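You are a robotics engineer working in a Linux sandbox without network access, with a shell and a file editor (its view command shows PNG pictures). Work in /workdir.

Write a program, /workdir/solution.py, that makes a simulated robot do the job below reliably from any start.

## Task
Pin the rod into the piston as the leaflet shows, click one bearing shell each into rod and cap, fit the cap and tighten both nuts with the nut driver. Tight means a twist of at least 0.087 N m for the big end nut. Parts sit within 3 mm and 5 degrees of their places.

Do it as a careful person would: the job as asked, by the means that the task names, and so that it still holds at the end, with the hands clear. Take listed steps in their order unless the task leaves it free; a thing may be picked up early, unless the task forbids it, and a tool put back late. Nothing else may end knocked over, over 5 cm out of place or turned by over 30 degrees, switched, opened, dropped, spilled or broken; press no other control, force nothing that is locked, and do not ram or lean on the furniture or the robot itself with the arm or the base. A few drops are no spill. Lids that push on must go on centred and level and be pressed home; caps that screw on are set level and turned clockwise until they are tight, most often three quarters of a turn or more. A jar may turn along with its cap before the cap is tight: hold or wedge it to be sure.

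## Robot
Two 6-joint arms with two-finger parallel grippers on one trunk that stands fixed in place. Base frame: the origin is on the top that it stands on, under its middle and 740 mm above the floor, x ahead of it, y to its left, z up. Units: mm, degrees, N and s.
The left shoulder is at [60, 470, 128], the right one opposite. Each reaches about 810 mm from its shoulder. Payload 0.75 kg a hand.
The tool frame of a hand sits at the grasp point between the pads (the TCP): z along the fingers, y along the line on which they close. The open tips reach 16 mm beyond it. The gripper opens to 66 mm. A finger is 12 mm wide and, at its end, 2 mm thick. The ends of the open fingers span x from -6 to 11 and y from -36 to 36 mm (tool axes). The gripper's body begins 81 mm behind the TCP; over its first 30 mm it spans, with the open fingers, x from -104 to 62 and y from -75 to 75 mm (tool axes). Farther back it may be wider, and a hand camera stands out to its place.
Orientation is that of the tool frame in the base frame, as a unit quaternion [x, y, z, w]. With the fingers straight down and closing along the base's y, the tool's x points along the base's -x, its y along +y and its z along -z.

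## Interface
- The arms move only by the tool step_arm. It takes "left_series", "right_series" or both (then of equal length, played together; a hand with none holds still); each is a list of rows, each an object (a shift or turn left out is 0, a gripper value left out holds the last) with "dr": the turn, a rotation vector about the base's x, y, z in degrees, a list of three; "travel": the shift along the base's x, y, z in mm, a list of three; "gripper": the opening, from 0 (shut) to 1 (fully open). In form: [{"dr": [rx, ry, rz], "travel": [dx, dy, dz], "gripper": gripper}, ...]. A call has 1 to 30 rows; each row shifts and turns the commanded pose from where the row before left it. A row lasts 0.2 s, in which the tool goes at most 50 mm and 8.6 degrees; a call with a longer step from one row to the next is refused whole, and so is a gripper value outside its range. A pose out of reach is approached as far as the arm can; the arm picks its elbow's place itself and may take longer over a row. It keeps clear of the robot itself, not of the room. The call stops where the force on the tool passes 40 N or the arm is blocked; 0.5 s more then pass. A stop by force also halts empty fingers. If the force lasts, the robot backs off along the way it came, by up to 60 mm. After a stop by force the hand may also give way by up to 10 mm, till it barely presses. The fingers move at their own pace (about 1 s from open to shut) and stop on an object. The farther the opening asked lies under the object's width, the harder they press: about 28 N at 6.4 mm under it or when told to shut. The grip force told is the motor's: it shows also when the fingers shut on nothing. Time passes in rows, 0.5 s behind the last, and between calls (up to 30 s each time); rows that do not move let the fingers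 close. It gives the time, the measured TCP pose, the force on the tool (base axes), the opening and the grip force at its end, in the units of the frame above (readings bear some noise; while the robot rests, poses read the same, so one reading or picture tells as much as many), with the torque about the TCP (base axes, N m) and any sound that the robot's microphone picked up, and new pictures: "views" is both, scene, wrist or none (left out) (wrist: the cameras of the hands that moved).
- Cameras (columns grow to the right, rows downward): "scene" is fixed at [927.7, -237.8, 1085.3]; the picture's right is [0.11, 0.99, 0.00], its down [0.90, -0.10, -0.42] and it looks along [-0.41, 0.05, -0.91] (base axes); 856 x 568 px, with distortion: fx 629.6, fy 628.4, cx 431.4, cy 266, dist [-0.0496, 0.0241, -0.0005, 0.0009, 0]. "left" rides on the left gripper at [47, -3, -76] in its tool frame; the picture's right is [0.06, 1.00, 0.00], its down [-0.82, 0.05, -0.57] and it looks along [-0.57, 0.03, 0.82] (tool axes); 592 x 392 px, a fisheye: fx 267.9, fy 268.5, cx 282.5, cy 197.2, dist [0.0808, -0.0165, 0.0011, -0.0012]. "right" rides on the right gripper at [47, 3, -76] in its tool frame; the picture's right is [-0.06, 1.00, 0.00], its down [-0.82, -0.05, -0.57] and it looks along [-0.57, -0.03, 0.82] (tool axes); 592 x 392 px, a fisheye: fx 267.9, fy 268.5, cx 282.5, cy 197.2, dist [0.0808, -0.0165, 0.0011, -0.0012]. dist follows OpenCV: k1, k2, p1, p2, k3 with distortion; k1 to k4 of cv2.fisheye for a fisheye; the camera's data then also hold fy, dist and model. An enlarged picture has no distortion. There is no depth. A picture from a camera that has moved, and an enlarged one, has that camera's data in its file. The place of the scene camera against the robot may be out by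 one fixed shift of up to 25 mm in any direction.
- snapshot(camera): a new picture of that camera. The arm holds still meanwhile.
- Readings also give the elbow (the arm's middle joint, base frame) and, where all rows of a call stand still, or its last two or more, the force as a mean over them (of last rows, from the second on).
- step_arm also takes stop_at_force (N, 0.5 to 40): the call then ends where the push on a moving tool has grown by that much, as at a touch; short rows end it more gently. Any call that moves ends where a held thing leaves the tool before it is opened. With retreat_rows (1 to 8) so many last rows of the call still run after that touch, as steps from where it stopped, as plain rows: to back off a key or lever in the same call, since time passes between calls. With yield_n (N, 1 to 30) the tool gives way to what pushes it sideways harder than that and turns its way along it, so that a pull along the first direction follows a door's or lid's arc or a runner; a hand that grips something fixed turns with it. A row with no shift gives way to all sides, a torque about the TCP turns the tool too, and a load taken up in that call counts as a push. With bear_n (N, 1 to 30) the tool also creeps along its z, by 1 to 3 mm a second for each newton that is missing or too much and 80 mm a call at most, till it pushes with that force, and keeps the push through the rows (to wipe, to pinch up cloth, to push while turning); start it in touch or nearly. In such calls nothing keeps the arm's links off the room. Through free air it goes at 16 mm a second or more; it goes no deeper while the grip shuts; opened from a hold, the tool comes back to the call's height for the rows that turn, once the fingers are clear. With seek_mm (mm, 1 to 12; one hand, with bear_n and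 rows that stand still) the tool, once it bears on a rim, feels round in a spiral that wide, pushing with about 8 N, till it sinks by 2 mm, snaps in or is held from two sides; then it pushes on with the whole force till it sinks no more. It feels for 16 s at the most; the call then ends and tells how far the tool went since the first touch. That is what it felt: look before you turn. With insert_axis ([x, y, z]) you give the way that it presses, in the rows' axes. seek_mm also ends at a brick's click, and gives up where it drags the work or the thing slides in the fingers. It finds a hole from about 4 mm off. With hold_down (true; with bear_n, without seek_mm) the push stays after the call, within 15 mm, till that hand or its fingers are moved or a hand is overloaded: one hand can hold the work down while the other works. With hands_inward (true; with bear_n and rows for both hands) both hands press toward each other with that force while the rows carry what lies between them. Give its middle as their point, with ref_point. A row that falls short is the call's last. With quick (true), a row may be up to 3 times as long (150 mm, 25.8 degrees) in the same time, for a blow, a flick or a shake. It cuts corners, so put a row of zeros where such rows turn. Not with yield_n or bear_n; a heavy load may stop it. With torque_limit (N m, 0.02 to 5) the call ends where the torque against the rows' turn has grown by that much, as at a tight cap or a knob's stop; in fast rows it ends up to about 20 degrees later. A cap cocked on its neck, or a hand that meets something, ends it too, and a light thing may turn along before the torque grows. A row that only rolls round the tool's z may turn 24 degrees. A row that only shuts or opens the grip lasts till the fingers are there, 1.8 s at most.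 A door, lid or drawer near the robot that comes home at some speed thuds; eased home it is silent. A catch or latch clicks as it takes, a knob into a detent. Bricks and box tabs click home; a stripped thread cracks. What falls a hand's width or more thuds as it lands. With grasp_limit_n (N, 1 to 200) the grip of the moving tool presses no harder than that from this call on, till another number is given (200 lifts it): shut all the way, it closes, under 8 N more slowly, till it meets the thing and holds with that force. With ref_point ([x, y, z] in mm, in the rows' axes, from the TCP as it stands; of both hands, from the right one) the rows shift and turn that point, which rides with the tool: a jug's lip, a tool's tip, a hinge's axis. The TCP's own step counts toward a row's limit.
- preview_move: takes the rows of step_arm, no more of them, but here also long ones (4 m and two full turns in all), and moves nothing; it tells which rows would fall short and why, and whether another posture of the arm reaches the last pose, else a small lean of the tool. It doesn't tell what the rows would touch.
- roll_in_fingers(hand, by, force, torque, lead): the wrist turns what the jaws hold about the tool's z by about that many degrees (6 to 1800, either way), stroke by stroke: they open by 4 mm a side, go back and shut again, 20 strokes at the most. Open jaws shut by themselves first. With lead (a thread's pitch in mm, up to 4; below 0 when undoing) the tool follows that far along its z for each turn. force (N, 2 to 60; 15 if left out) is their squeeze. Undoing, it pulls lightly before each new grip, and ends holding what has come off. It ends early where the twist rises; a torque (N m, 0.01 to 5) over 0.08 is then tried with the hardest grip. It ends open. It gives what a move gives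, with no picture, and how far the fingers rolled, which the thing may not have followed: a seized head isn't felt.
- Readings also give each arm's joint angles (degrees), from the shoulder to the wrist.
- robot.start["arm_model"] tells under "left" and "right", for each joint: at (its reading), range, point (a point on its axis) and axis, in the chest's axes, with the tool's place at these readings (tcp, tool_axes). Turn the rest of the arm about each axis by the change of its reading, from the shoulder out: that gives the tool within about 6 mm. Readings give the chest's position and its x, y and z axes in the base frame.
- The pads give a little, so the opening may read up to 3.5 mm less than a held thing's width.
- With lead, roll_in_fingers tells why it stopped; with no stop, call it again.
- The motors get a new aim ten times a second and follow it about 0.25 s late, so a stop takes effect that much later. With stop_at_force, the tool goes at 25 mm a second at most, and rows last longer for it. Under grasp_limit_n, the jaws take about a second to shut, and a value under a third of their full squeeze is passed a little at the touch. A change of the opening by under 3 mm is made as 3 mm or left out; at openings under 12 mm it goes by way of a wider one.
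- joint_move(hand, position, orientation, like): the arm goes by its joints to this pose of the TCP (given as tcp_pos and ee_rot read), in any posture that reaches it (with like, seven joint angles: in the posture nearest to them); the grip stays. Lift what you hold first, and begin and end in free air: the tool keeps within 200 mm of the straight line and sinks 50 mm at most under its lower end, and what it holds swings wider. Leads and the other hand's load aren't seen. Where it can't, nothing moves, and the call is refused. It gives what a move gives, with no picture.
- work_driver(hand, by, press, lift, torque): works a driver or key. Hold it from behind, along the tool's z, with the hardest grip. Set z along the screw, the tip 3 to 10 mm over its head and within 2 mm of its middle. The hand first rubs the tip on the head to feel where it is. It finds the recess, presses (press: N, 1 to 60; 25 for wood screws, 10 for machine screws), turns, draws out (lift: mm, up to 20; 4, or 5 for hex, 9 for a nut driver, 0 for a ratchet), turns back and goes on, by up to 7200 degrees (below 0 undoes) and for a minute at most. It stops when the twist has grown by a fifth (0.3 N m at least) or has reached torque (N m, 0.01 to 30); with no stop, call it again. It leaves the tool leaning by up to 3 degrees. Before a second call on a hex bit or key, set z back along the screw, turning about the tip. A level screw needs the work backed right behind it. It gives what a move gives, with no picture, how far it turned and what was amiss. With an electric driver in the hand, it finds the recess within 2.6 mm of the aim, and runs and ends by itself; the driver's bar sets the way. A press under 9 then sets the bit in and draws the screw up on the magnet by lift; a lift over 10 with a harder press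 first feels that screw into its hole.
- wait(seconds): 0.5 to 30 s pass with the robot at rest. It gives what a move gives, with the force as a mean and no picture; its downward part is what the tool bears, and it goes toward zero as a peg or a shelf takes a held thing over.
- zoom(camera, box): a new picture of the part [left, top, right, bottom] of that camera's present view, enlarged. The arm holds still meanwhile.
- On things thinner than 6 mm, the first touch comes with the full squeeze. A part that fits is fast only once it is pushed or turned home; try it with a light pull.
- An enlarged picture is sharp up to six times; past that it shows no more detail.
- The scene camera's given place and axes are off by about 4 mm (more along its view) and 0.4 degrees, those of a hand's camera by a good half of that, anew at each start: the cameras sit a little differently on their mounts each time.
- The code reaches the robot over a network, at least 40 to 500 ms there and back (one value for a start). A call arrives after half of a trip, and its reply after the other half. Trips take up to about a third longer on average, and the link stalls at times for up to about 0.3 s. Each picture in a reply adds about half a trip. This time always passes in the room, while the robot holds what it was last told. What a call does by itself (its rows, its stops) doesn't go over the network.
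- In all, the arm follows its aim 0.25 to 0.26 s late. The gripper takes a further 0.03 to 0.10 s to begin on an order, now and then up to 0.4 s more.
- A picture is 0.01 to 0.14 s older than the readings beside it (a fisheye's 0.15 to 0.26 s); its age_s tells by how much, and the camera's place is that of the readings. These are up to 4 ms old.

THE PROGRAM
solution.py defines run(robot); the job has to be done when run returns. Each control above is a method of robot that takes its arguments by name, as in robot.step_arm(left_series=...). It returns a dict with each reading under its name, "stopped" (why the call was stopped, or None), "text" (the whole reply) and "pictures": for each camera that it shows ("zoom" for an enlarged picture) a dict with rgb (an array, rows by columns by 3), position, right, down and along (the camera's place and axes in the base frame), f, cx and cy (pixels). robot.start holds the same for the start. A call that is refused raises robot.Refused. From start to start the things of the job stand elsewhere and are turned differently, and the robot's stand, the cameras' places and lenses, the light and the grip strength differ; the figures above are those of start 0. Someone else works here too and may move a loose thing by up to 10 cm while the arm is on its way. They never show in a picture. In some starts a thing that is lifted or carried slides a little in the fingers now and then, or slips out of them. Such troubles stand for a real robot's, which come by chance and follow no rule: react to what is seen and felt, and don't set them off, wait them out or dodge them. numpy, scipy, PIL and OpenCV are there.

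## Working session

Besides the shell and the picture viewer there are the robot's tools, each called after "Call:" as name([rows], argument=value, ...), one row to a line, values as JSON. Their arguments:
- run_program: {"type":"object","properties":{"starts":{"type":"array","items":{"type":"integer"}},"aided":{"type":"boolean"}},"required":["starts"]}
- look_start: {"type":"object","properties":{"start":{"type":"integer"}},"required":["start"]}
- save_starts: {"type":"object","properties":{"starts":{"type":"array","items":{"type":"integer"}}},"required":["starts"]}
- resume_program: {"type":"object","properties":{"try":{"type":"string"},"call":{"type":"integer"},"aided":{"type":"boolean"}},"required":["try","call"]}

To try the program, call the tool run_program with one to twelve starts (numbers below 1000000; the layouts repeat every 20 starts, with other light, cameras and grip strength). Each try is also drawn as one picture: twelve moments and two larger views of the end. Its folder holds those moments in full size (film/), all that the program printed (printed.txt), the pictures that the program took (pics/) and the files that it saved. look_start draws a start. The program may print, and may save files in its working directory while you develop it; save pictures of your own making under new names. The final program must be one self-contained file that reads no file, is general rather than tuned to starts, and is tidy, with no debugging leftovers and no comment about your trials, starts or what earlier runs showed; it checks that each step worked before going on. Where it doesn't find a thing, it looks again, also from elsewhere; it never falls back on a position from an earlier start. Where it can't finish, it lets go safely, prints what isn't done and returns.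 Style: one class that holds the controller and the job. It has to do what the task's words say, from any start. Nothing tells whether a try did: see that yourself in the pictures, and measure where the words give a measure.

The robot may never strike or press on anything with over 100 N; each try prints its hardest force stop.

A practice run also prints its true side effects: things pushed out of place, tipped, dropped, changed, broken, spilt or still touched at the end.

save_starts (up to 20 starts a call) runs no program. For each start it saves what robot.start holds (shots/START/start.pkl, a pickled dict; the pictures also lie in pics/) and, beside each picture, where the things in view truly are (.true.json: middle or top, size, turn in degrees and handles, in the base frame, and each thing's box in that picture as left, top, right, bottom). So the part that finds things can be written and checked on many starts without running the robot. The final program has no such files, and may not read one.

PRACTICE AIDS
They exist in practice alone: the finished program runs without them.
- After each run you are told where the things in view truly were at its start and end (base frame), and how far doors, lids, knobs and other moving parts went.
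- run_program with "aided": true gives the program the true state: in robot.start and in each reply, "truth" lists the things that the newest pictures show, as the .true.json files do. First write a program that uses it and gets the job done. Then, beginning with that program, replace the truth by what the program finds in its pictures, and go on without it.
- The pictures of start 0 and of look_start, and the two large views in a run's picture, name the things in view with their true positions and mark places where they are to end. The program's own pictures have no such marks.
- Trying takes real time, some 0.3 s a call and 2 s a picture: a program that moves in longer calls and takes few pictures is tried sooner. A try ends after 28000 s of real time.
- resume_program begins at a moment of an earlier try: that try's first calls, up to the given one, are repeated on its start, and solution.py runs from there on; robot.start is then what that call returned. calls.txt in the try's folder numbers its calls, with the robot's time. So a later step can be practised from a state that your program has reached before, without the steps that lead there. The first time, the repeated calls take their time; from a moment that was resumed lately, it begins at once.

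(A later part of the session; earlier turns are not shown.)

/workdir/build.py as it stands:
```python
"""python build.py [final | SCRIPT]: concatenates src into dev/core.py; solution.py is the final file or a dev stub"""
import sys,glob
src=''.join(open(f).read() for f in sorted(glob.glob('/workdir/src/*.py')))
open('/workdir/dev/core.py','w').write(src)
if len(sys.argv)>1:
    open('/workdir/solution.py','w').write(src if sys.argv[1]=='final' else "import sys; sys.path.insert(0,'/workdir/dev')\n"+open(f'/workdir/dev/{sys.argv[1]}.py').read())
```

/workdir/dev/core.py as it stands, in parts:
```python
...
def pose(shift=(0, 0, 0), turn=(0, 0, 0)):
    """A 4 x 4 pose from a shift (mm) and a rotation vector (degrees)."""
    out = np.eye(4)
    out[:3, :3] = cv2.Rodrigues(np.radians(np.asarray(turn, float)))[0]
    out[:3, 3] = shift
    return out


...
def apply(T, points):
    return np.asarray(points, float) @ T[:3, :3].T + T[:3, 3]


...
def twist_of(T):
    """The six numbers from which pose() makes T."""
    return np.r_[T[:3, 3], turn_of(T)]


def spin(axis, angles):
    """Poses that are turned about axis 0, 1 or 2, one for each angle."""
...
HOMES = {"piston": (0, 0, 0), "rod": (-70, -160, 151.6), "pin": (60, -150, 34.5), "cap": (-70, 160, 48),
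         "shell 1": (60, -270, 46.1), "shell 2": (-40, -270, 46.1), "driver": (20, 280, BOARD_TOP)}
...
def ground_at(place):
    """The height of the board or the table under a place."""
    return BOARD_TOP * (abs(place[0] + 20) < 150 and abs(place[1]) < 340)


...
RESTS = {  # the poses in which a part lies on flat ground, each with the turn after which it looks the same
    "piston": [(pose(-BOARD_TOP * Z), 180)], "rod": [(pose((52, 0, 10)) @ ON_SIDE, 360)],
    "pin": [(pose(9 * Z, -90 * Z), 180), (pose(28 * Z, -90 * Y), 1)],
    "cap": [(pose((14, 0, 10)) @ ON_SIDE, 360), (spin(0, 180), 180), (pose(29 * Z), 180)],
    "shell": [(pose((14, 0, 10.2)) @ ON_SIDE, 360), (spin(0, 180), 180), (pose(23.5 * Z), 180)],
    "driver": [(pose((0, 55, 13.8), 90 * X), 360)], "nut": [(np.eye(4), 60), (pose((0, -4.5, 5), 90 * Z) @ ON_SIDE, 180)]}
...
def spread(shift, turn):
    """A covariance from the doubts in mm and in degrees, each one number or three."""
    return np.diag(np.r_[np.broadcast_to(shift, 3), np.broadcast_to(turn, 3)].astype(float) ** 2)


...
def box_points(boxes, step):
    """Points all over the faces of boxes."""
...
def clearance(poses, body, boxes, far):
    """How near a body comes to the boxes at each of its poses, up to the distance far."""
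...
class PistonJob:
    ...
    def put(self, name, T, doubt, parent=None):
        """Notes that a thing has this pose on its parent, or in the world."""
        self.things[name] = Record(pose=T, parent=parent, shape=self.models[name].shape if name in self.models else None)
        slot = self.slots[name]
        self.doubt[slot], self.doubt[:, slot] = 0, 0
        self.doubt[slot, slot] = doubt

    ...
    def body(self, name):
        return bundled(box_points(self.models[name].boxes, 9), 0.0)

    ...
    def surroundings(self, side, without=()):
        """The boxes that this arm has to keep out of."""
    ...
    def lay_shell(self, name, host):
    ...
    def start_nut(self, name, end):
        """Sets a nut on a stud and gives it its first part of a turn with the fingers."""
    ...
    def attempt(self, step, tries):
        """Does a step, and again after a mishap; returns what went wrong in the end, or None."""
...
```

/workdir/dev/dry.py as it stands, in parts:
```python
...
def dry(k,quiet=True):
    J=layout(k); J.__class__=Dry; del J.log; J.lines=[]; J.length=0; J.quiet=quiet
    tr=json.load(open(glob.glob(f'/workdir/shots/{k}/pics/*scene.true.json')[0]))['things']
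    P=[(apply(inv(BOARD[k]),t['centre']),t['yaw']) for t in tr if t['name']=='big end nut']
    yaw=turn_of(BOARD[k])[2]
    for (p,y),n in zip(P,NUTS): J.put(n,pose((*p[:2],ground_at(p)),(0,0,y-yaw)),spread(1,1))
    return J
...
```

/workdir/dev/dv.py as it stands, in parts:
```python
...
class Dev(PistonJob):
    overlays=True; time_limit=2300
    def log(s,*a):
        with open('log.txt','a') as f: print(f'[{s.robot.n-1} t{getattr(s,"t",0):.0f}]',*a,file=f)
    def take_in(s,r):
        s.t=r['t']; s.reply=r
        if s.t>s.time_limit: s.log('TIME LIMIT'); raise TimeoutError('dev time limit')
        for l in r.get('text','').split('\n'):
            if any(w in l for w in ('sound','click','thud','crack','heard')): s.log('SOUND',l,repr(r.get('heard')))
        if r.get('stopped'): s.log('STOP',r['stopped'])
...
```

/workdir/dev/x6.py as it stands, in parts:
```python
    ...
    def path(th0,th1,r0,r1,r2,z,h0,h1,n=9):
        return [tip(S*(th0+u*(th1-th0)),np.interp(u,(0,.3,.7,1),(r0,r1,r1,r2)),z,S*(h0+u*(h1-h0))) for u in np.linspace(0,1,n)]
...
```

```bash
cd /workdir; grep -E "TROUBLE|SOUND|STOP" runs/065_start34/log.txt | cut -c1-150 | head; grep -E "TROUBLE" runs/066_start54/log.txt runs/066_start57/log.txt runs/066_start48/log.txt runs/066_start65/log.txt runs/066_start41/log.txt runs/066_start136/log.txt| cut -c1-200; grep -n "does not go onto" -B60 runs/066_start54/log.txt | grep -E "look|advance|offset|settle" | cut -c1-170 | tail -44
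```

```text
[314 t411] TROUBLE Unfinished('the shell 2 has moved') check:1194 < look:1477 < lay_shell:2402 < fit_shell:2388 < logged:70
[327 t430] TROUBLE Unfinished('the shell 2 has moved') check:1194 < look:1477 < grasp:1822 < hand_over:1902 < fetch:2069
[367 t480] SOUND heard: snap 'snap'
[447 t585] SOUND heard: snap 'snap'
[454 t588] TROUBLE Unfinished('the shell 1 is not where it should be') miss_thing:1198 < expect:1846 < press_shell:2424 < fit_shell:2391 < logged:70
[555 t736] TROUBLE Unfinished('the nut 2 is not where it should be') miss_thing:1198 < expect:1846 < grasp:1822 < fetch:2065 < start_nut:2495
[916 t1325] SOUND heard: thud, thud 'thud, thud'
[918 t1332] TROUBLE Unfinished('the driver is not where it should be') miss_thing:1198 < expect:1846 < turn:2574 < tighten:2590 < logged:70
[1155 t1896] TROUBLE Unfinished('the driver is not to be found') check:1194 < locate:2155 < locate:94 < fetch_driver:2524 < seat_driver:2531
[1315 t2304] TROUBLE TimeoutError('dev time limit') take_in:15 < play:1538 < follow:1576 < travel:1733 < travel:60
runs/066_start54/log.txt:[941 t1244] TROUBLE Unfinished('the driver does not go onto the nut 1') seat_driver:2566 < tighten:2576 < logged:70
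runs/066_start57/log.txt:[640 t844] TROUBLE Unfinished('the driver has moved') check:1198 < look:1481 < lift:1980 < fetch:2076 < fetch_driver:2538
runs/066_start41/log.txt:[86 t118] TROUBLE Unfinished('the piston slipped out of the fingers') miss_thing:1202 < take_in:1193 < take_in:19 < command:1590 < move:1604
runs/066_start136/log.txt:[51 t63] TROUBLE Unfinished('the piston slipped out of the fingers') miss_thing:1202 < take_in:1193 < take_in:19 < command:1590 < move:1604
476-[818 t1119] look left scene ok cap:0.93/376 driver:0.79/324 rod:0.95/62 board:0.88/679 0.2s
484-[824 t1127] look left ok board:0.98/50 0.0s
485-[826 t1128] look left ok driver:0.79/160 board:1.00/28 0.0s
486-[829 t1131] look left ok driver:0.77/159 board:0.97/39 0.1s
487-[830 t1132] settle left 0.49 in 1
489-[835 t1136] look left ok driver:0.85/170 0.1s
492-[839 t1139] look left scene ok cap:0.90/205 driver:0.74/218 rod:0.69/20 board:0.86/394 1.0s
494-[843 t1145] look left scene ok cap:0.93/353 driver:0.64/208 nut 1:0.95/131 rod:0.76/25 board:0.84/365 1.3s
495-[843 t1145]    offset driver [ 1.07 -1.29 12.91 -0.14 -0.05  0.91]
496-[847 t1152] settle left 0.31 in 4
497-[848 t1153] advance driver to [  0.79 -29.47 200.08] short 4.4 off [-0.5  -0.2   4.42  0.15  0.38 -0.06]
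498-[851 t1154] look left scene ok cap:0.97/400 driver:0.77/266 rod:0.70/23 board:0.81/361 0.2s
500-[851 t1154]    offset driver [ 0.16 -1.62  4.59 -0.17 -0.85  0.69]
501-[855 t1157] look left scene ok cap:0.96/291 driver:0.78/246 nut 1:0.95/172 rod:0.71/22 board:0.81/350 0.2s
503-[855 t1157]    offset driver [ 0.51 -0.09 16.99  0.26  0.2   0.48]
504-[864 t1169] settle left 1.29 in 9
505-[865 t1170] advance driver to [  0.75 -30.59 199.93] short 4.2 off [-0.14 -0.67  4.24  0.16  0.26  0.25]
506-[868 t1171] look left scene ok cap:0.91/382 driver:0.75/259 rod:0.71/22 board:0.81/359 1.1s
509-[868 t1171]    offset driver [-0.23 -2.01  4.39  0.45  0.11  0.96]
510-[872 t1175] look left scene ok cap:0.89/297 driver:0.77/245 nut 1:0.96/168 rod:0.87/27 board:0.84/358 0.2s
511-[872 t1175]    offset driver [ 0.36 -0.73 14.64  0.25  0.09  0.66]
512-[882 t1187] settle left 0.44 in 10
513-[883 t1188] advance driver to [  0.67 -31.86 199.69] short 4.4 off [-1.17 -0.71  4.4   0.26  0.22  0.14]
514-[886 t1189] look left scene ok cap:0.91/356 driver:0.76/259 rod:0.67/20 board:0.82/359 0.2s
515-[886 t1189]    offset driver [-1.22 -0.99  4.48  0.37  0.21 -0.  ]
516-[890 t1192] look left scene ok cap:0.89/312 driver:0.77/250 nut 1:0.93/137 rod:0.67/20 board:0.82/359 0.2s
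517-[890 t1192]    offset driver [ 0.83  0.01 12.84 -0.21 -0.12 -0.49]
518-[900 t1205] settle left 0.25 in 10
519-[901 t1206] advance driver to [  0.73 -32.05 199.64] short 4.4 off [-0.76 -0.78  4.37  0.08  0.37 -0.05]
520-[904 t1207] look left scene ok cap:0.92/365 driver:0.78/263 rod:0.67/20 board:0.81/359 0.2s
521-[904 t1207]    offset driver [-0.65 -0.74  4.69  0.    0.07  0.3 ]
522-[908 t1210] look left scene ok cap:0.88/305 driver:0.82/262 nut 1:0.95/156 rod:0.73/22 board:0.84/360 0.2s
524-[908 t1210]    offset driver [ 0.22 -0.1  14.03 -0.07  0.1   0.96]
525-[918 t1222] settle left 0.94 in 10
526-[919 t1223] advance driver to [  0.74 -32.21 199.59] short 3.6 off [-0.63 -0.19  3.56  0.17  0.17  0.2 ]
527-[922 t1224] look left scene ok cap:0.91/376 driver:0.76/264 rod:0.60/12 board:0.81/365 0.2s
528-[922 t1224]    offset driver [-0.12 -0.21  3.47  0.21  0.13  0.04]
529-[926 t1227] look left scene ok cap:0.89/316 driver:0.80/267 nut 1:0.95/124 rod:0.86/18 board:0.81/357 0.2s
530-[926 t1227]    offset driver [ 0.43  0.7  11.59 -0.07 -0.42 -0.11]
531-[936 t1240] settle left 0.38 in 10
532-[937 t1241] advance driver to [  0.9  -32.15 199.58] short 4.4 off [-0.44 -0.56  4.42  0.09  0.03  0.16]
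533-[940 t1242] look left scene ok cap:0.92/378 driver:0.82/281 rod:0.83/10 board:0.83/373 0.2s
534-[940 t1242]    offset driver [-0.12 -0.13  3.4   0.    0.18  0.19]
```

```bash
cd /workdir; cat /tmp/p23.py; timeout 200 python /tmp/p23.py "[('066_start54',11),('066_start48',10),('066_start65',11),('066_start41',10),('066_start57',11),('066_start136',10)]" 14 2>&1 | cut -c1-260 | tail -40
```

```text
import sys; sys.path.insert(0,'/workdir/dev')
from off import *
for run,ck in eval(sys.argv[1]):
    d='/workdir/runs/'+run; J=offline(f'{d}/ck_s{ck}.pkl'); L=open(d+'/log.txt').read().split('\n')
    a=[int(l[1:].split()[0]) for l in L if f'=== STEP {ck} ' in l][0]; b=([int(l[1:].split()[0]) for l in L if f'=== STEP {ck+1} ' in l]+[9999])[0]
    arc=[l for l in L if ' arc ' in l and a<int(l[1:].split()[0])<b][0]; side=arc.split()[3]; print(run,arc)
    ns=[int(l[1:].split()[0]) for l in L if ' stroke ' in l and a<int(l[1:].split()[0])<b]
    C={n:(kw,r) for n,name,kw,r,dt in load(d)}
    for n in ns[:int(sys.argv[2])]:
        out=[]
        for m in (n-1,n):
            r=C[m][1]; J.note_posture(side,read_posture(r,side)); T=J.things[side].pose
            out+=[str(apply(T,PAD-9*Z).round(1)),'%.0f'%np.degrees(np.arccos(-T[2,2])),'y%.0f'%np.degrees(np.arcsin(T[2,1])),'gap',str(r[side+'_finger_gap']),'rows',str(len(C[m][0].get(side+'_series',[])))]
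        print(n,' '.join(out))
771 [ -1.6  31.2 250.4] 60 y-1 gap 44.3 rows 8 [  0.8  33.  251.1] 60 y-1 gap 44.3 rows 0
774 [ -1.6  31.3 250.8] 60 y-1 gap 43.7 rows 8 [  0.3  33.7 251.2] 60 y-1 gap 43.7 rows 0
777 [ -1.2  30.6 250.6] 60 y-1 gap 43.7 rows 8 [  0.3  33.2 250.9] 60 y-1 gap 43.7 rows 0
780 [ -0.6  31.  250.5] 60 y-1 gap 44.3 rows 8 [  0.6  33.3 250.4] 60 y-1 gap 44.3 rows 0
786 [ -0.4  31.2 250. ] 60 y-1 gap 43.7 rows 8 [  0.3  33.3 249.9] 60 y-1 gap 43.7 rows 0
789 [ -1.7  30.7 249. ] 60 y-1 gap 43.7 rows 8 [  0.6  33.9 250.1] 60 y-1 gap 43.7 rows 0
792 [ -0.3  31.2 249.2] 60 y-1 gap 44.3 rows 8 [  1.   33.  249.7] 60 y-1 gap 44.3 rows 0
795 [ -2.4  30.8 248.5] 60 y-1 gap 43.7 rows 8 [  0.3  33.2 249.9] 60 y-1 gap 43.7 rows 0
802 [  1.2  33.9 247.5] 61 y-1 gap 43.7 rows 3 [  0.2  33.5 249. ] 60 y-1 gap 43.7 rows 0
808 [ -1.1  32.  249.1] 60 y-1 gap 44.0 rows 8 [  0.7  34.1 248.8] 60 y-1 gap 44.0 rows 0
066_start57 [889 t1244] arc left tilt 65 head -5 x [-0.42  0.04 -0.91] at [-5.  0. 63.] 75.0
900 [ -3.6 -36.2 252.5] 65 y-0 gap 44.4 rows 5 [  0.5 -33.7 253.1] 65 y0 gap 44.4 rows 0
903 [ -1.9 -34.  254.2] 65 y-0 gap 44.0 rows 5 [  0.4 -32.9 254. ] 65 y0 gap 44.0 rows 0
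906 [ -2.3 -35.9 252.4] 65 y0 gap 44.4 rows 5 [ -0.1 -32.6 253.3] 65 y-0 gap 44.4 rows 0
909 [ -2.5 -35.5 252.5] 65 y-0 gap 44.1 rows 5 [  0.4 -32.8 253.2] 65 y-0 gap 44.1 rows 0
915 [ -1.3 -34.9 252.1] 65 y0 gap 43.8 rows 5 [ -1.1 -33.5 252.2] 65 y0 gap 43.8 rows 0
918 [ -3.5 -36.1 251.6] 65 y0 gap 44.3 rows 5 [  0.1 -33.6 252.4] 65 y0 gap 44.3 rows 0
921 [ -1.6 -34.  252.1] 65 y0 gap 43.5 rows 5 [ -0.2 -33.7 252.1] 65 y0 gap 43.5 rows 0
924 [ -2.1 -35.2 252.1] 65 y-0 gap 43.5 rows 5 [ -0.4 -33.8 251.8] 65 y0 gap 43.5 rows 0
930 [ -4.  -36.5 251. ] 65 y0 gap 44.0 rows 5 [  0.3 -33.2 251.9] 65 y0 gap 44.0 rows 0
933 [ -2.5 -35.  251.1] 65 y0 gap 43.7 rows 5 [ -0.6 -34.  251.4] 65 y0 gap 43.7 rows 0
936 [ -2.  -34.4 252.4] 65 y-0 gap 44.2 rows 5 [ -0.2 -33.8 251.3] 65 y0 gap 44.2 rows 0
939 [ -4.2 -36.3 249.8] 65 y-0 gap 43.9 rows 5 [ -0.9 -32.7 251.1] 65 y0 gap 43.9 rows 0
945 [ -4.2 -37.  248.1] 65 y-0 gap 44.3 rows 5 [ -1.4 -34.1 250.5] 65 y0 gap 44.3 rows 0
948 [ -4.2 -37.6 249.4] 65 y0 gap 44.5 rows 5 [ -1.2 -34.1 250.6] 65 y0 gap 44.5 rows 0
066_start136 [788 t1031] arc left tilt 50 head -70 x [-0.22  0.6  -0.77] at [-1.  3. 64.] 110.0
798 [ -1.5  33.5 252.5] 51 y-1 gap 44.3 rows 8 [ -0.1  33.1 252.2] 51 y0 gap 44.3 rows 0
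801 [ -0.7  34.2 253. ] 51 y-1 gap 43.6 rows 8 [ -0.   33.8 252.1] 51 y0 gap 43.6 rows 0
804 [ -1.   34.1 252.3] 51 y-0 gap 43.9 rows 8 [  0.3  33.1 252.2] 51 y-0 gap 43.9 rows 0
807 [ -0.8  33.8 251.1] 51 y-0 gap 44.3 rows 8 [  0.3  33.  251.4] 51 y-0 gap 44.3 rows 0
813 [ -0.3  34.2 250.7] 51 y-1 gap 43.9 rows 8 [  0.4  34.  250.9] 51 y-0 gap 43.9 rows 0
816 [ -0.7  34.7 251.3] 51 y-1 gap 44.3 rows 8 [  0.4  34.1 250.7] 51 y-0 gap 44.3 rows 0
819 [ -1.5  34.5 251.3] 51 y-1 gap 43.6 rows 8 [  0.1  33.4 250.6] 51 y-0 gap 43.6 rows 0
822 [ -0.8  34.7 250.2] 51 y-1 gap 44.3 rows 8 [  0.4  33.8 250.5] 51 y-0 gap 44.3 rows 0
828 [ -1.5  34.6 249.9] 51 y-1 gap 43.6 rows 8 [ -0.3  33.8 249.9] 51 y-0 gap 43.6 rows 0
831 [ -1.5  34.4 249.1] 51 y-1 gap 43.9 rows 8 [ -0.4  34.  249. ] 51 y-0 gap 43.9 rows 0
834 [ -1.2  34.6 249.9] 51 y-1 gap 44.3 rows 8 [ -0.1  33.7 249. ] 51 y-0 gap 44.3 rows 0
837 [ -1.1  34.6 248.9] 51 y-1 gap 43.9 rows 8 [  0.2  34.1 249. ] 51 y-0 gap 43.9 rows 0
843 [ -1.2  34.6 248.6] 51 y-1 gap 44.3 rows 8 [ -0.4  33.7 248.4] 51 y-0 gap 44.3 rows 0
846 [ -0.9  34.1 248.3] 51 y-0 gap 43.9 rows 8 [ -0.6  33.7 248.7] 51 y-0 gap 43.9 rows 0
```

```bash
cd /workdir; grep -E "located|sift|choose" runs/066_start52/log.txt | tail -8 | cut -c1-200; sed -n 1,223p src/d_arm.py | grep -nE "^def |^[A-Z_, ]+ = " ; sed -n 172,210p src/b_models.py; cat dev/dry.py
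```

```text
[1253 t2169] sift driver left 50 272.8 [-35.  -8.   4. 373.] tilt 59 head -85 x [ 0.76  0.39 -0.52] at [64. 25. 37.] [-23.  67.  32. -62.  61. 137.] 4.5s
[1253 t2169] sift driver right 56 753.1 [ 17.   8.   2. 370.] tilt 55 head 68 x [ 0.72 -0.58 -0.38] at [ 68. -18.  35.] [  33.   67.   30.   45.   41. -119.] 3.6s
[1253 t2169] sift driver right 50 615.8 [  7. -71.   0. 362.] tilt 62 head 74 x [ 0.7  -0.49 -0.52] at [ 67. -23.  37.] [  31.   68.   32.   61.   43. -128.] 3.8s
[1258 t2190] choose driver NONE 0.0 0.2s
[1258 t2190] sift driver left 56 461.2 [-30. -10.   6. 373.] tilt 58 head -84 x [ 0.73  0.42 -0.54] at [64. 21. 35.] [-24.  68.  31. -61.  60. 133.] 4.9s
[1258 t2190] sift driver left 50 272.8 [-35.  -8.   4. 373.] tilt 59 head -85 x [ 0.76  0.39 -0.52] at [64. 25. 37.] [-23.  67.  32. -62.  61. 137.] 4.7s
[1258 t2190] sift driver right 56 753.2 [ 17.   8.   2. 370.] tilt 55 head 68 x [ 0.72 -0.58 -0.38] at [ 68. -18.  35.] [  33.   67.   30.   45.   41. -119.] 3.7s
[1258 t2190] sift driver right 50 615.9 [  7. -71.   0. 362.] tilt 62 head 74 x [ 0.7  -0.49 -0.52] at [ 67. -23.  37.] [  31.   68.   32.   61.   43. -128.] 3.9s
6:SIDES = ("left", "right")
7:OTHER = {"left": "right", "right": "left"}
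8:SHOULDERS = {"left": np.array([60.0, 470, 128]), "right": np.array([60.0, -470, 128])}
9:ELBOW, FOREARM, HAND_LENGTH = np.array([60.0, 0, 300]), 300.0, 199.7
10:JOINT_RANGE = np.array([(-73, 73), (-95, 64), (33, 165), (-168, 168), (12, 112), (-168, 168)], float)
11:JOINT_ENDS = np.array([(-75, 75), (-100, 68), (19, 170), (-170, 170), (10, 118), (-170, 170)], float)
12:JOINT_SIGNS = {"left": np.array([-1, 1, 1, -1, 1, -1]), "right": np.ones(6)}
13:LEVERS = np.array([9, 9, 7, 3, 4, 2.0])
14:COMPLIANCE = np.array([0.55, 0.2, 0.18, 0.73, 0.39, 2.6])
15:ARM_BOXES = [np.array([(-14, 20, -18, 18, 60, 282), (-16, 70, -38, 38, 282, 318)], float),
17:ROOM_BOXES = np.array([(-70, 70, -70, 70, 0, 900), (-300, 480, -1100, -640, 0, 320)], float)
18:FOOT_BOXES = np.array([(-100, 100, -100, 100, -128, -90), (-55, 55, -55, 55, -90, 45)], float)
21:def links(side, posture):
29:def tool_pose(side, posture):
33:def jacobian(side, posture):
39:def posture_for(side, T):
46:    W = spin(1, -lean - bend) @ spin(2, -heading) @ T
52:def joint_room(posture, ends=JOINT_RANGE):
57:def sag(posture):
67:def slack(posture, moves):
73:def give(side, posture, force, point=PAD):
78:def read_pose(reply, side):
82:def read_posture(reply, side):
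93:def box_points(boxes, step):
103:def bundled(points, pads, size=16):
117:def hand_body(gap):
129:def forearm_body():
135:ARM_BODIES = [bundled(box_points(ARM_BOXES[0], 22), 6.0), forearm_body()]
138:def obstacles(placed):
145:def box_distance(points, half):
152:def clearance(poses, body, boxes, far):
168:OWN_FOREARM = obstacles([(np.eye(4), (-25, 25, -25, 25, 0, 215))])
171:def arm_clearance(side, postures, base, boxes, far):
178:def between(a, b, step):
183:def plan_path(start, goal, room, margin):
# ---------------------------------------------------------------- the hand, in the tool's axes

PAD = np.array([3.3, 0, 16.1])
FINGER_SECTIONS = [(16.1, -1.6, 8.2, 0, 0.8), (0, -7.3, 11.3, 1.7, 7.1), (-25, -16.4, 16.4, 4.3, 19.7),
                   (-40, -21.8, 19, 5.8, 26), (-46, -24, 24, 6.4, 42), (-76, -30, 22, 9, 42)]
FINGER_EDGES = [((8.23, 0.05, 16.43), (-1.6, -0.19, 15.83)), ((-1.6, -0.19, 15.83), (-19.2, 4.72, -32.8)),
                ((9.48, -0.06, 13.9), (15.86, 17.55, -20.9)), ((1.7, 1.9, -2.2), (-10.5, 5.24, -36.3)),
                ((2.1, 1.86, -1.8), (6.01, 4.0, -22.6)), ((9.0, 0.5, 12.3), (15.3, 4.08, -20.9))]
PALM_BOXES = np.array([(-22, 22, -76, 76, -111, -76), (34, 63, -17, 17, -98, -66), (-119, -60, -28, 28, -146, -89),
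                       (-62, 36, -26, 26, -200, -105)], float)
CAMERA_MOUNTS = {"left": pose((47.1, -2.8, -75.5), (-28.07, -26.4, 83.6)),
                 "right": pose((46.94, 2.83, -76.07), (-26.84, -28.52, 90.2))}


def finger_rings(gap, side):
    return np.array([lift(rectangle(x0, x1, side * (gap / 2 + y0), side * (gap / 2 + y1)), 2, z)
                     for z, x0, x1, y0, y1 in FINGER_SECTIONS])


def hand_boxes(gap):
    fingers = [(b[1], b[2], gap / 2 + a[3], gap / 2 + b[4], b[0], a[0])
               for a, b in zip(FINGER_SECTIONS, FINGER_SECTIONS[1:])]
    return np.r_[PALM_BOXES, mirrored(fingers, 1)]


@functools.cache
def hand_shape(gap):
    """The hand as something that hides things."""
    return blind(joined([loft(finger_rings(gap, s) * [1.04, 1, 1] + [0, 0, 0.6], step=99) for s in (-1, 1)]
                        + [block(*box, step=99) for box in PALM_BOXES[[0, 2, 3]]]))


def finger_lines(gap):
    """The edges of the fingers that the hand's own camera always sees."""
    lines = np.array([(np.array(line) + [0, gap / 2, 0]) * [1, s, 1] for line in FINGER_EDGES for s in (-1, 1)])
    shape = edge_points(np.concatenate([lines, np.tile(X, (len(lines), 2, 1))], 1), 1.0, 0)
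    shape.left = shape.right = unit(CAMERA_MOUNTS["left"][:3, 3] - shape.points)
    shape.sharp[:] = True
    return shape
"""kinematic dry run of the whole job"""
from off import *
import json,sys
class Dry(Dev):
    quiet=True
    def log(s,*a):
        l=' '.join(map(str,a)); s.lines.append(l)
        if not s.quiet: print(l,flush=True)
    def at(s,side,q):
        if joint_room(q,JOINT_ENDS)<0: s.log('WARN range',side,q)
        s.note_posture(side,np.array(q)); return dict(stopped=None)
    def follow(s,side,corners,step,gaps={},**o):
        c=np.array([s.arms[side].posture,*corners]); s.length+=np.linalg.norm(np.diff(c,axis=0)*LEVERS,axis=1).sum()
        if np.abs(np.diff(c,axis=0)).max()>40: s.log('WARN jump')
        if gaps.get(0) is not None: s.arms[side].gap=gaps[0]
        return s.at(side,corners[-1])
    def move(s,side,goal,push=None): return s.at(side,s.posture(side,goal))
    def play(s,side,commands,*a,**o): return s.at(side,commands[-1]+sag(commands[-1]))
    def bear(s,*a,**o): pass
    def pause(s): pass
    def orient(s,side): pass
    def follow_board(s): pass
    def find_leaflet(s,v): pass
    def view(s,*a): pass
    def look(s,*a,**o): return True
    def save(s,t): pass
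    def locate(s,name): s.lost.discard(name)
    def prepare(s): pass
    def fingers(s,side,gap):
        a=s.arms[side]; a.gap=a.grip.width-1.5 if gap==0 and a.grip else gap; return a.gap
    def settle(s,side,goal,*a,**o): s.move(side,goal); return 0
    def press_shell(s,name,host): super().press_shell(name,host); s.clicked=True
    def stroke(s,*a): return 30
    def look_at_stud(s,cameras,end,names,*a):
        if names==['driver'] and s.things['driver'].parent=='rod' and s.height('driver')<24.85:
            s.things['driver'].pose=s.things['driver'].pose@screwed(-min(40,(24.85-s.height('driver'))*360))
        return True
    def offset(s,*a): return PistonJob.offset(s,*a)
    def rod_offset(s): return PistonJob.rod_offset(s)
    def advance(s,*a,**o): return PistonJob.advance(s,*a,**o)
def dry(k,quiet=True):
    J=layout(k); J.__class__=Dry; del J.log; J.lines=[]; J.length=0; J.quiet=quiet
    tr=json.load(open(glob.glob(f'/workdir/shots/{k}/pics/*scene.true.json')[0]))['things']
    P=[(apply(inv(BOARD[k]),t['centre']),t['yaw']) for t in tr if t['name']=='big end nut']
    yaw=turn_of(BOARD[k])[2]
    for (p,y),n in zip(P,NUTS): J.put(n,pose((*p[:2],ground_at(p)),(0,0,y-yaw)),spread(1,1))
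    return J
if __name__=='__main__':
    a,b=map(int,sys.argv[1].split('-')); import io,contextlib
    for k in (map(int,sys.argv[2].split(',')) if len(sys.argv)>2 else range(20)):
        J=dry(k,len(sys.argv)<4); t=time.time()
        if a>1: J.things['piston'].pose=spin(2,180)
        if a>2: J.things['rod'].pose=pose(166*Z)
        if a>4: J.put('pin',pose(46*Z),spread(1,1),'piston')
        if a>5: J.put('shell 2',np.eye(4),spread(1,1),'rod')
        if a>6: J.put('shell 1',np.eye(4),spread(1,1),'cap')
        if a>7: J.put('cap',spin(0,180),spread(1,1),'rod')
        J.done=a; J.stop_at=b+1
        with contextlib.redirect_stdout(io.StringIO() if J.quiet else sys.stdout): J.run()
        print(k,'done' if J.done>b else f'FAILED {J.done}',f'{time.time()-t:.0f}s len {J.length/1000:.1f}',' | '.join(' '.join(l.split()[1:l.split().index(next(w for w in l.split()[1:] if '.' in w))+1]) for l in J.lines if l.startswith('choose')),*{l[:110] for l in J.lines if l.startswith(('WARN','TROUBLE'))},flush=True)
```

```bash
cd /workdir; sed -i 's/time_limit=2300/time_limit=2800/' dev/dv.py; python build.py full; cat solution.py; cp -r src old/src_067; cp dev/core.py /tmp/core_067.py
cat > /tmp/p17.py <<'E'
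import sys; sys.path.insert(0,'/workdir/dev')
from dry import *
import io,contextlib
dice=np.random.default_rng(int(sys.argv[1]))
STEP={'piston':1,'rod':2,'pin':3,'shell 2':5,'shell 1':6,'cap':7,'nut 1':8,'driver':12}
for rep in range(int(sys.argv[2])):
  for name in STEP:
        rests=RESTS[name.split()[0]]; ri=int(dice.integers(len(rests))); rest=rests[ri][0]
        k=int(dice.integers(20)); J=dry(k); a=STEP[name]
        if a>1: J.things['piston'].pose=spin(2,180)
        if a>2: J.things['rod'].pose=pose(166*Z)
        if a>7: J.put('cap',spin(0,180),spread(1,1),'rod')
        home=np.array(HOMES.get(name,(-60,0,0)),float)*[1,1,0]
        while True:
            p=home*dice.uniform(0,1)+dice.normal(0,55,3)*[1,1,0]; T=pose(p+ground_at(p)*Z,(0,0,dice.uniform(0,360)))@rest
            c=apply(T,box_points(J.models[name].boxes,999))
            if len({ground_at(q) for q in c})==1 and clearance(T[None],J.body(name),J.surroundings('left',['right','ground',name]),9)[0]>1: break
        J.put(name,T,spread(1,1)); t=time.time(); res='ok'
        step={1:J.turn_piston,2:J.set_rod,3:J.insert_pin,5:lambda:J.lay_shell(name,'rod'),6:lambda:J.lay_shell(name,'cap'),7:J.fit_cap,8:lambda:J.start_nut(name,1),12:J.stow_driver}[a]
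        with contextlib.redirect_stdout(io.StringIO()):
            try: res=J.attempt(step,2) or 'ok'
            except Unfinished as e: res='!! '+str(e)
        print(name,'| rest',ri,'lay',k,list(twist_of(T).round(1).tolist()),'|',res,f'{time.time()-t:.0f}s','|'.join(' '.join(l.split()[len(name.split())+1:][:2]) for l in J.lines if l.startswith('choose')),flush=True)
E
cd /tmp; OMP_NUM_THREADS=1 OPENBLAS_NUM_THREADS=1 nohup nice -n 19 python /tmp/p17.py 1 40 > /tmp/p17.txt 2>&1 &
sleep 20; cat /tmp/p17.txt
```

```text
import sys; sys.path.insert(0,'/workdir/dev')
from dv import *
def run(robot):
    begin(robot).run()
piston | rest 0 lay 9 [-89.7, -65.7, 0.0, 0.0, 0.0, -62.8] | ok 1s ls 17.2|ld 6.0
rod | rest 0 lay 10 [-0.4, -205.9, 25.0, -7.5, 89.8, 7.5] | ok 10s NONE 0.0|rh 20.2|lh 7.9|rd 2.4
pin | rest 0 lay 8 [-126.8, -53.5, 24.0, 0.0, 0.0, 112.3] | ok 4s ld 7.7
```

Call:
run_program(starts=[63,72,40,42,44,46,49,51])

```text
start 63: the program ran to its end; ended at 1522 s after 1051 calls; force stops 0; side effects: none; picture: runs/067_start63/film.png
truly, at the start (base frame, mm): forged piston rod middle [485.0, -130.0, 100.0], turned 90.0 degrees; wrist pin middle [615.0, -120.0, 35.0], turned 90.0 degrees; big end cap middle [485.0, 190.0, 34.0], turned 90.0 degrees; bearing shell middle [615.0, -240.0, 35.0], turned 90.0 degrees; bearing shell middle [515.0, -240.0, 35.0], turned 90.0 degrees; big end nut middle [391.0, 171.0, 20.0], turned 81.0 degrees; big end nut middle [421.0, 230.0, 20.0], turned -148.0 degrees; mailer leaflet middle [233.0, -860.0, 173.0], turned 90.0 degrees; piston leaflet middle [223.0, -9.0, 133.0], turned 77.0 degrees; stubby nut driver middle [575.0, 310.0, 64.0], turned 90.0 degrees; piston parts board middle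 [535.0, 30.0, 81.0], turned 90.0 degrees; cylinder head leaflet middle [27.0, -860.0, 173.0], turned 90.0 degrees; slipper piston middle [555.0, 30.0, 41.0], turned 90.0 degrees
truly, at the end (base frame, mm): forged piston rod middle [556.0, 29.0, 113.0], turned 89.0 degrees; big end cap middle [555.0, 28.0, 180.0], turned -91.0 degrees; bearing shell middle [555.0, 28.0, 177.0], turned -90.0 degrees; bearing shell middle [556.0, 29.0, 154.0], turned 88.0 degrees; big end nut middle [555.0, -3.0, 193.0], turned 87.0 degrees; big end nut middle [556.0, 59.0, 194.0], turned -136.0 degrees; stubby nut driver middle [575.0, 309.0, 64.0], turned 2.0 degrees; piston leaflet middle [223.0, -9.0, 133.0], turned 77.0 degrees
Trouble: the left arm would have to swing round.
The rod is pinned into the piston, both shells and the cap are in, and both nuts are tight.

start 72: the program ran to its end; ended at 2183 s after 1599 calls; force stops 1, the hardest at 40 N; side effects: none; picture: runs/067_start72/film.png
truly, at the start (base frame, mm): forged piston rod middle [485.0, -130.0, 100.0], turned 90.0 degrees; wrist pin middle [615.0, -120.0, 35.0], turned 90.0 degrees; big end cap middle [485.0, 190.0, 34.0], turned 90.0 degrees; bearing shell middle [615.0, -240.0, 35.0], turned 90.0 degrees; bearing shell middle [515.0, -240.0, 35.0], turned 90.0 degrees; big end nut middle [472.0, 110.0, 20.0], turned -58.0 degrees; big end nut middle [432.0, -44.0, 20.0], turned -137.0 degrees; mailer leaflet middle [233.0, -860.0, 173.0], turned 90.0 degrees; piston leaflet middle [219.0, 8.0, 133.0], turned 92.0 degrees; piston parts board middle [535.0, 30.0, 81.0], turned 90.0 degrees; slipper piston middle [555.0, 30.0, 41.0], turned 90.0 degrees; cylinder head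 leaflet middle [27.0, -860.0, 173.0], turned 90.0 degrees; stubby nut driver middle [575.0, 310.0, 64.0], turned 90.0 degrees
truly, at the end (base frame, mm): forged piston rod middle [554.0, 31.0, 113.0], turned 90.0 degrees; wrist pin middle [554.0, 33.0, 46.0], turned -90.0 degrees; big end cap middle [554.0, 30.0, 180.0], turned -90.0 degrees; bearing shell middle [554.0, 30.0, 177.0], turned -91.0 degrees; bearing shell middle [554.0, 30.0, 154.0], turned 90.0 degrees; big end nut middle [554.0, 60.0, 194.0], turned -7.0 degrees; big end nut middle [554.0, -2.0, 193.0], turned -89.0 degrees; stubby nut driver middle [572.0, 311.0, 64.0], turned 133.0 degrees; piston leaflet middle [216.0, 6.0, 133.0], turned 92.0 degrees
Trouble: the left hand met something.
Trouble: the nut 2 is not where it should be.
Trouble: the driver has moved.
Trouble: the driver has moved.
Trouble: the driver does not go onto the nut 2.
Trouble: the driver does not go onto the nut 2.
The rod is pinned into the piston, both shells and the cap are in, and both nuts are tight.

start 40: the program ran to its end; ended at 1597 s after 1017 calls; force stops 0; side effects: none; picture: runs/067_start40/film.png
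truly, at the start (base frame, mm): forged piston rod middle [485.0, -130.0, 100.0], turned 90.0 degrees; wrist pin middle [615.0, -120.0, 35.0], turned 90.0 degrees; big end cap middle [485.0, 190.0, 34.0], turned 90.0 degrees; bearing shell middle [615.0, -240.0, 35.0], turned 90.0 degrees; bearing shell middle [515.0, -240.0, 35.0], turned 90.0 degrees; big end nut middle [395.0, 108.0, 20.0], turned 117.0 degrees; big end nut middle [457.0, 264.0, 20.0], turned -54.0 degrees; mailer leaflet middle [233.0, -860.0, 173.0], turned 90.0 degrees; piston leaflet middle [243.0, -34.0, 133.0], turned 90.0 degrees; piston parts board middle [535.0, 30.0, 81.0], turned 90.0 degrees; slipper piston middle [555.0, 30.0, 41.0], turned 90.0 degrees; stubby nut driver middle [575.0, 310.0, 64.0], turned 90.0 degrees; cylinder head leaflet middle [27.0, -860.0, 173.0], turned 90.0 degrees
truly, at the end (base frame, mm): forged piston rod middle [555.0, 30.0, 113.0], turned 89.0 degrees; big end cap middle [554.0, 31.0, 180.0], turned -91.0 degrees; bearing shell middle [554.0, 31.0, 177.0], turned -91.0 degrees; bearing shell middle [555.0, 31.0, 154.0], turned 88.0 degrees; big end nut middle [554.0, 1.0, 194.0], turned 149.0 degrees; big end nut middle [555.0, 63.0, 193.0], turned -7.0 degrees; stubby nut driver middle [575.0, 310.0, 64.0], turned 14.0 degrees; piston leaflet middle [243.0, -34.0, 133.0], turned 90.0 degrees
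The rod is pinned into the piston, both shells and the cap are in, and both nuts are tight.

start 42: the program ran to its end; ended at 1879 s after 1276 calls; force stops 0; side effects: none; picture: runs/067_start42/film.png
truly, at the start (base frame, mm): forged piston rod middle [485.0, -130.0, 100.0], turned 90.0 degrees; wrist pin middle [615.0, -120.0, 35.0], turned 90.0 degrees; big end cap middle [485.0, 190.0, 34.0], turned 90.0 degrees; bearing shell middle [615.0, -240.0, 35.0], turned 90.0 degrees; bearing shell middle [515.0, -240.0, 35.0], turned 90.0 degrees; big end nut middle [568.0, 195.0, 20.0], turned 159.0 degrees; big end nut middle [492.0, 128.0, 20.0], turned 19.0 degrees; mailer leaflet middle [234.0, -860.0, 173.0], turned 90.0 degrees; piston leaflet middle [207.0, -28.0, 133.0], turned 87.0 degrees; cylinder head leaflet middle [28.0, -860.0, 173.0], turned 90.0 degrees; piston parts board middle [535.0, 30.0, 81.0], turned 90.0 degrees; slipper piston middle [555.0, 30.0, 41.0], turned 90.0 degrees; stubby nut driver middle [575.0, 310.0, 64.0], turned 90.0 degrees
truly, at the end (base frame, mm): forged piston rod middle [555.0, 29.0, 113.0], turned 90.0 degrees; wrist pin middle [555.0, 29.0, 46.0], turned 90.0 degrees; big end cap middle [556.0, 28.0, 180.0], turned -90.0 degrees; bearing shell middle [556.0, 28.0, 177.0], turned -91.0 degrees; bearing shell middle [555.0, 29.0, 154.0], turned 90.0 degrees; big end nut middle [555.0, 60.0, 194.0], turned -178.0 degrees; big end nut middle [555.0, -2.0, 200.0], turned 25.0 degrees; piston leaflet middle [207.0, -28.0, 133.0], turned 87.0 degrees; stubby nut driver middle [570.0, -14.0, 247.0], turned 83.0 degrees
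Trouble: the piston slipped out of the fingers.
Trouble: the driver does not go onto the nut 2.
Trouble: the driver is not to be found.
Trouble: the driver is not to be found.
Not done: tightening the nut 2, putting the driver back.

start 44: the program ran to its end; ended at 1416 s after 996 calls; force stops 0; side effects: none; picture: runs/067_start44/film.png
truly, at the start (base frame, mm): forged piston rod middle [485.0, -130.0, 100.0], turned 90.0 degrees; wrist pin middle [615.0, -120.0, 35.0], turned 90.0 degrees; big end cap middle [485.0, 190.0, 34.0], turned 90.0 degrees; bearing shell middle [615.0, -240.0, 35.0], turned 90.0 degrees; bearing shell middle [515.0, -240.0, 35.0], turned 90.0 degrees; big end nut middle [423.0, 219.0, 20.0], turned -118.0 degrees; big end nut middle [568.0, 191.0, 20.0], turned -89.0 degrees; piston leaflet middle [206.0, 124.0, 133.0], turned 101.0 degrees; mailer leaflet middle [234.0, -860.0, 173.0], turned 90.0 degrees; piston parts board middle [535.0, 30.0, 81.0], turned 90.0 degrees; slipper piston middle [555.0, 30.0, 41.0], turned 90.0 degrees; stubby nut driver middle [575.0, 310.0, 64.0], turned 90.0 degrees; cylinder head leaflet middle [28.0, -860.0, 173.0], turned 90.0 degrees
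truly, at the end (base frame, mm): forged piston rod middle [556.0, 30.0, 113.0], turned 90.0 degrees; big end cap middle [555.0, 28.0, 180.0], turned -91.0 degrees; bearing shell middle [555.0, 28.0, 177.0], turned -89.0 degrees; bearing shell middle [556.0, 29.0, 154.0], turned 89.0 degrees; big end nut middle [556.0, 59.0, 194.0], turned -70.0 degrees; big end nut middle [555.0, -3.0, 193.0], turned -155.0 degrees; piston leaflet middle [206.0, 124.0, 133.0], turned 101.0 degrees; stubby nut driver middle [574.0, 311.0, 64.0], turned -15.0 degrees
The rod is pinned into the piston, both shells and the cap are in, and both nuts are tight.

start 46: the program ran to its end; ended at 1497 s after 1046 calls; force stops 0; side effects: none; picture: runs/067_start46/film.png
truly, at the start (base frame, mm): forged piston rod middle [485.0, -130.0, 100.0], turned 90.0 degrees; wrist pin middle [615.0, -120.0, 35.0], turned 90.0 degrees; big end cap middle [485.0, 190.0, 34.0], turned 90.0 degrees; bearing shell middle [615.0, -240.0, 35.0], turned 90.0 degrees; bearing shell middle [515.0, -240.0, 35.0], turned 90.0 degrees; big end nut middle [523.0, 273.0, 20.0], turned 137.0 degrees; big end nut middle [420.0, -43.0, 20.0], turned 40.0 degrees; mailer leaflet middle [234.0, -860.0, 173.0], turned 90.0 degrees; piston leaflet middle [231.0, -62.0, 133.0], turned 95.0 degrees; piston parts board middle [535.0, 30.0, 81.0], turned 90.0 degrees; slipper piston middle [555.0, 30.0, 41.0], turned 90.0 degrees; cylinder head leaflet middle [28.0, -860.0, 173.0], turned 90.0 degrees; stubby nut driver middle [575.0, 310.0, 64.0], turned 90.0 degrees
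truly, at the end (base frame, mm): forged piston rod middle [556.0, 30.0, 113.0], turned 90.0 degrees; big end cap middle [555.0, 29.0, 180.0], turned -91.0 degrees; bearing shell middle [555.0, 29.0, 177.0], turned -91.0 degrees; bearing shell middle [556.0, 29.0, 154.0], turned 88.0 degrees; big end nut middle [556.0, 59.0, 194.0], turned 176.0 degrees; big end nut middle [555.0, -3.0, 193.0], turned 82.0 degrees; stubby nut driver middle [574.0, 310.0, 64.0], turned -14.0 degrees; piston leaflet middle [231.0, -62.0, 133.0], turned 95.0 degrees
The rod is pinned into the piston, both shells and the cap are in, and both nuts are tight.

start 49: the program ran to its end; ended at 1512 s after 989 calls; force stops 0; side effects: none; picture: runs/067_start49/film.png
truly, at the start (base frame, mm): forged piston rod middle [485.0, -180.0, 100.0], turned 90.0 degrees; wrist pin middle [615.0, -170.0, 35.0], turned 90.0 degrees; big end cap middle [485.0, 140.0, 34.0], turned 90.0 degrees; bearing shell middle [615.0, -290.0, 35.0], turned 90.0 degrees; bearing shell middle [515.0, -290.0, 35.0], turned 90.0 degrees; big end nut middle [439.0, -3.0, 20.0], turned -80.0 degrees; big end nut middle [434.0, 139.0, 20.0], turned -79.0 degrees; mailer leaflet middle [233.0, -910.0, 173.0], turned 90.0 degrees; piston leaflet middle [212.0, -110.0, 133.0], turned 91.0 degrees; cylinder head leaflet middle [27.0, -910.0, 173.0], turned 90.0 degrees; piston parts board middle [535.0, -20.0, 81.0], turned 90.0 degrees; slipper piston middle [555.0, -20.0, 41.0], turned 90.0 degrees; stubby nut driver middle [575.0, 260.0, 64.0], turned 90.0 degrees
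truly, at the end (base frame, mm): forged piston rod middle [557.0, -21.0, 113.0], turned 89.0 degrees; big end cap middle [557.0, -19.0, 180.0], turned 89.0 degrees; bearing shell middle [557.0, -19.0, 177.0], turned 89.0 degrees; bearing shell middle [557.0, -20.0, 154.0], turned 89.0 degrees; big end nut middle [556.0, -51.0, 194.0], turned -49.0 degrees; big end nut middle [558.0, 11.0, 193.0], turned -34.0 degrees; piston leaflet middle [212.0, -110.0, 133.0], turned 91.0 degrees; stubby nut driver middle [576.0, 259.0, 64.0], turned 60.0 degrees
The rod is pinned into the piston, both shells and the cap are in, and both nuts are tight.

start 51: the program ran to its end; ended at 1693 s after 988 calls; force stops 0; side effects: none; picture: runs/067_start51/film.png
truly, at the start (base frame, mm): forged piston rod middle [435.0, -230.0, 100.0], turned 90.0 degrees; wrist pin middle [565.0, -220.0, 35.0], turned 90.0 degrees; big end cap middle [435.0, 90.0, 34.0], turned 90.0 degrees; bearing shell middle [565.0, -340.0, 35.0], turned 90.0 degrees; bearing shell middle [465.0, -340.0, 35.0], turned 90.0 degrees; big end nut middle [531.0, 128.0, 20.0], turned 174.0 degrees; big end nut middle [644.0, 152.0, 5.0], turned 46.0 degrees; mailer leaflet middle [184.0, -960.0, 173.0], turned 90.0 degrees; stubby nut driver middle [525.0, 210.0, 64.0], turned 90.0 degrees; slipper piston middle [505.0, -70.0, 41.0], turned 90.0 degrees; piston parts board middle [485.0, -70.0, 81.0], turned 90.0 degrees; piston leaflet middle [164.0, -115.0, 133.0], turned 90.0 degrees; cylinder head leaflet middle [-22.0, -960.0, 173.0], turned 90.0 degrees
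truly, at the end (base frame, mm): forged piston rod middle [506.0, -71.0, 113.0], turned 90.0 degrees; big end cap middle [506.0, -71.0, 180.0], turned -90.0 degrees; bearing shell middle [506.0, -71.0, 177.0], turned -91.0 degrees; bearing shell middle [506.0, -71.0, 153.0], turned 90.0 degrees; big end nut middle [506.0, -103.0, 193.0], turned 135.0 degrees; big end nut middle [507.0, -41.0, 194.0], turned 171.0 degrees; stubby nut driver middle [525.0, 209.0, 64.0], turned 163.0 degrees; piston leaflet middle [164.0, -115.0, 133.0], turned 90.0 degrees
The rod is pinned into the piston, both shells and the cap are in, and both nuts are tight.
```

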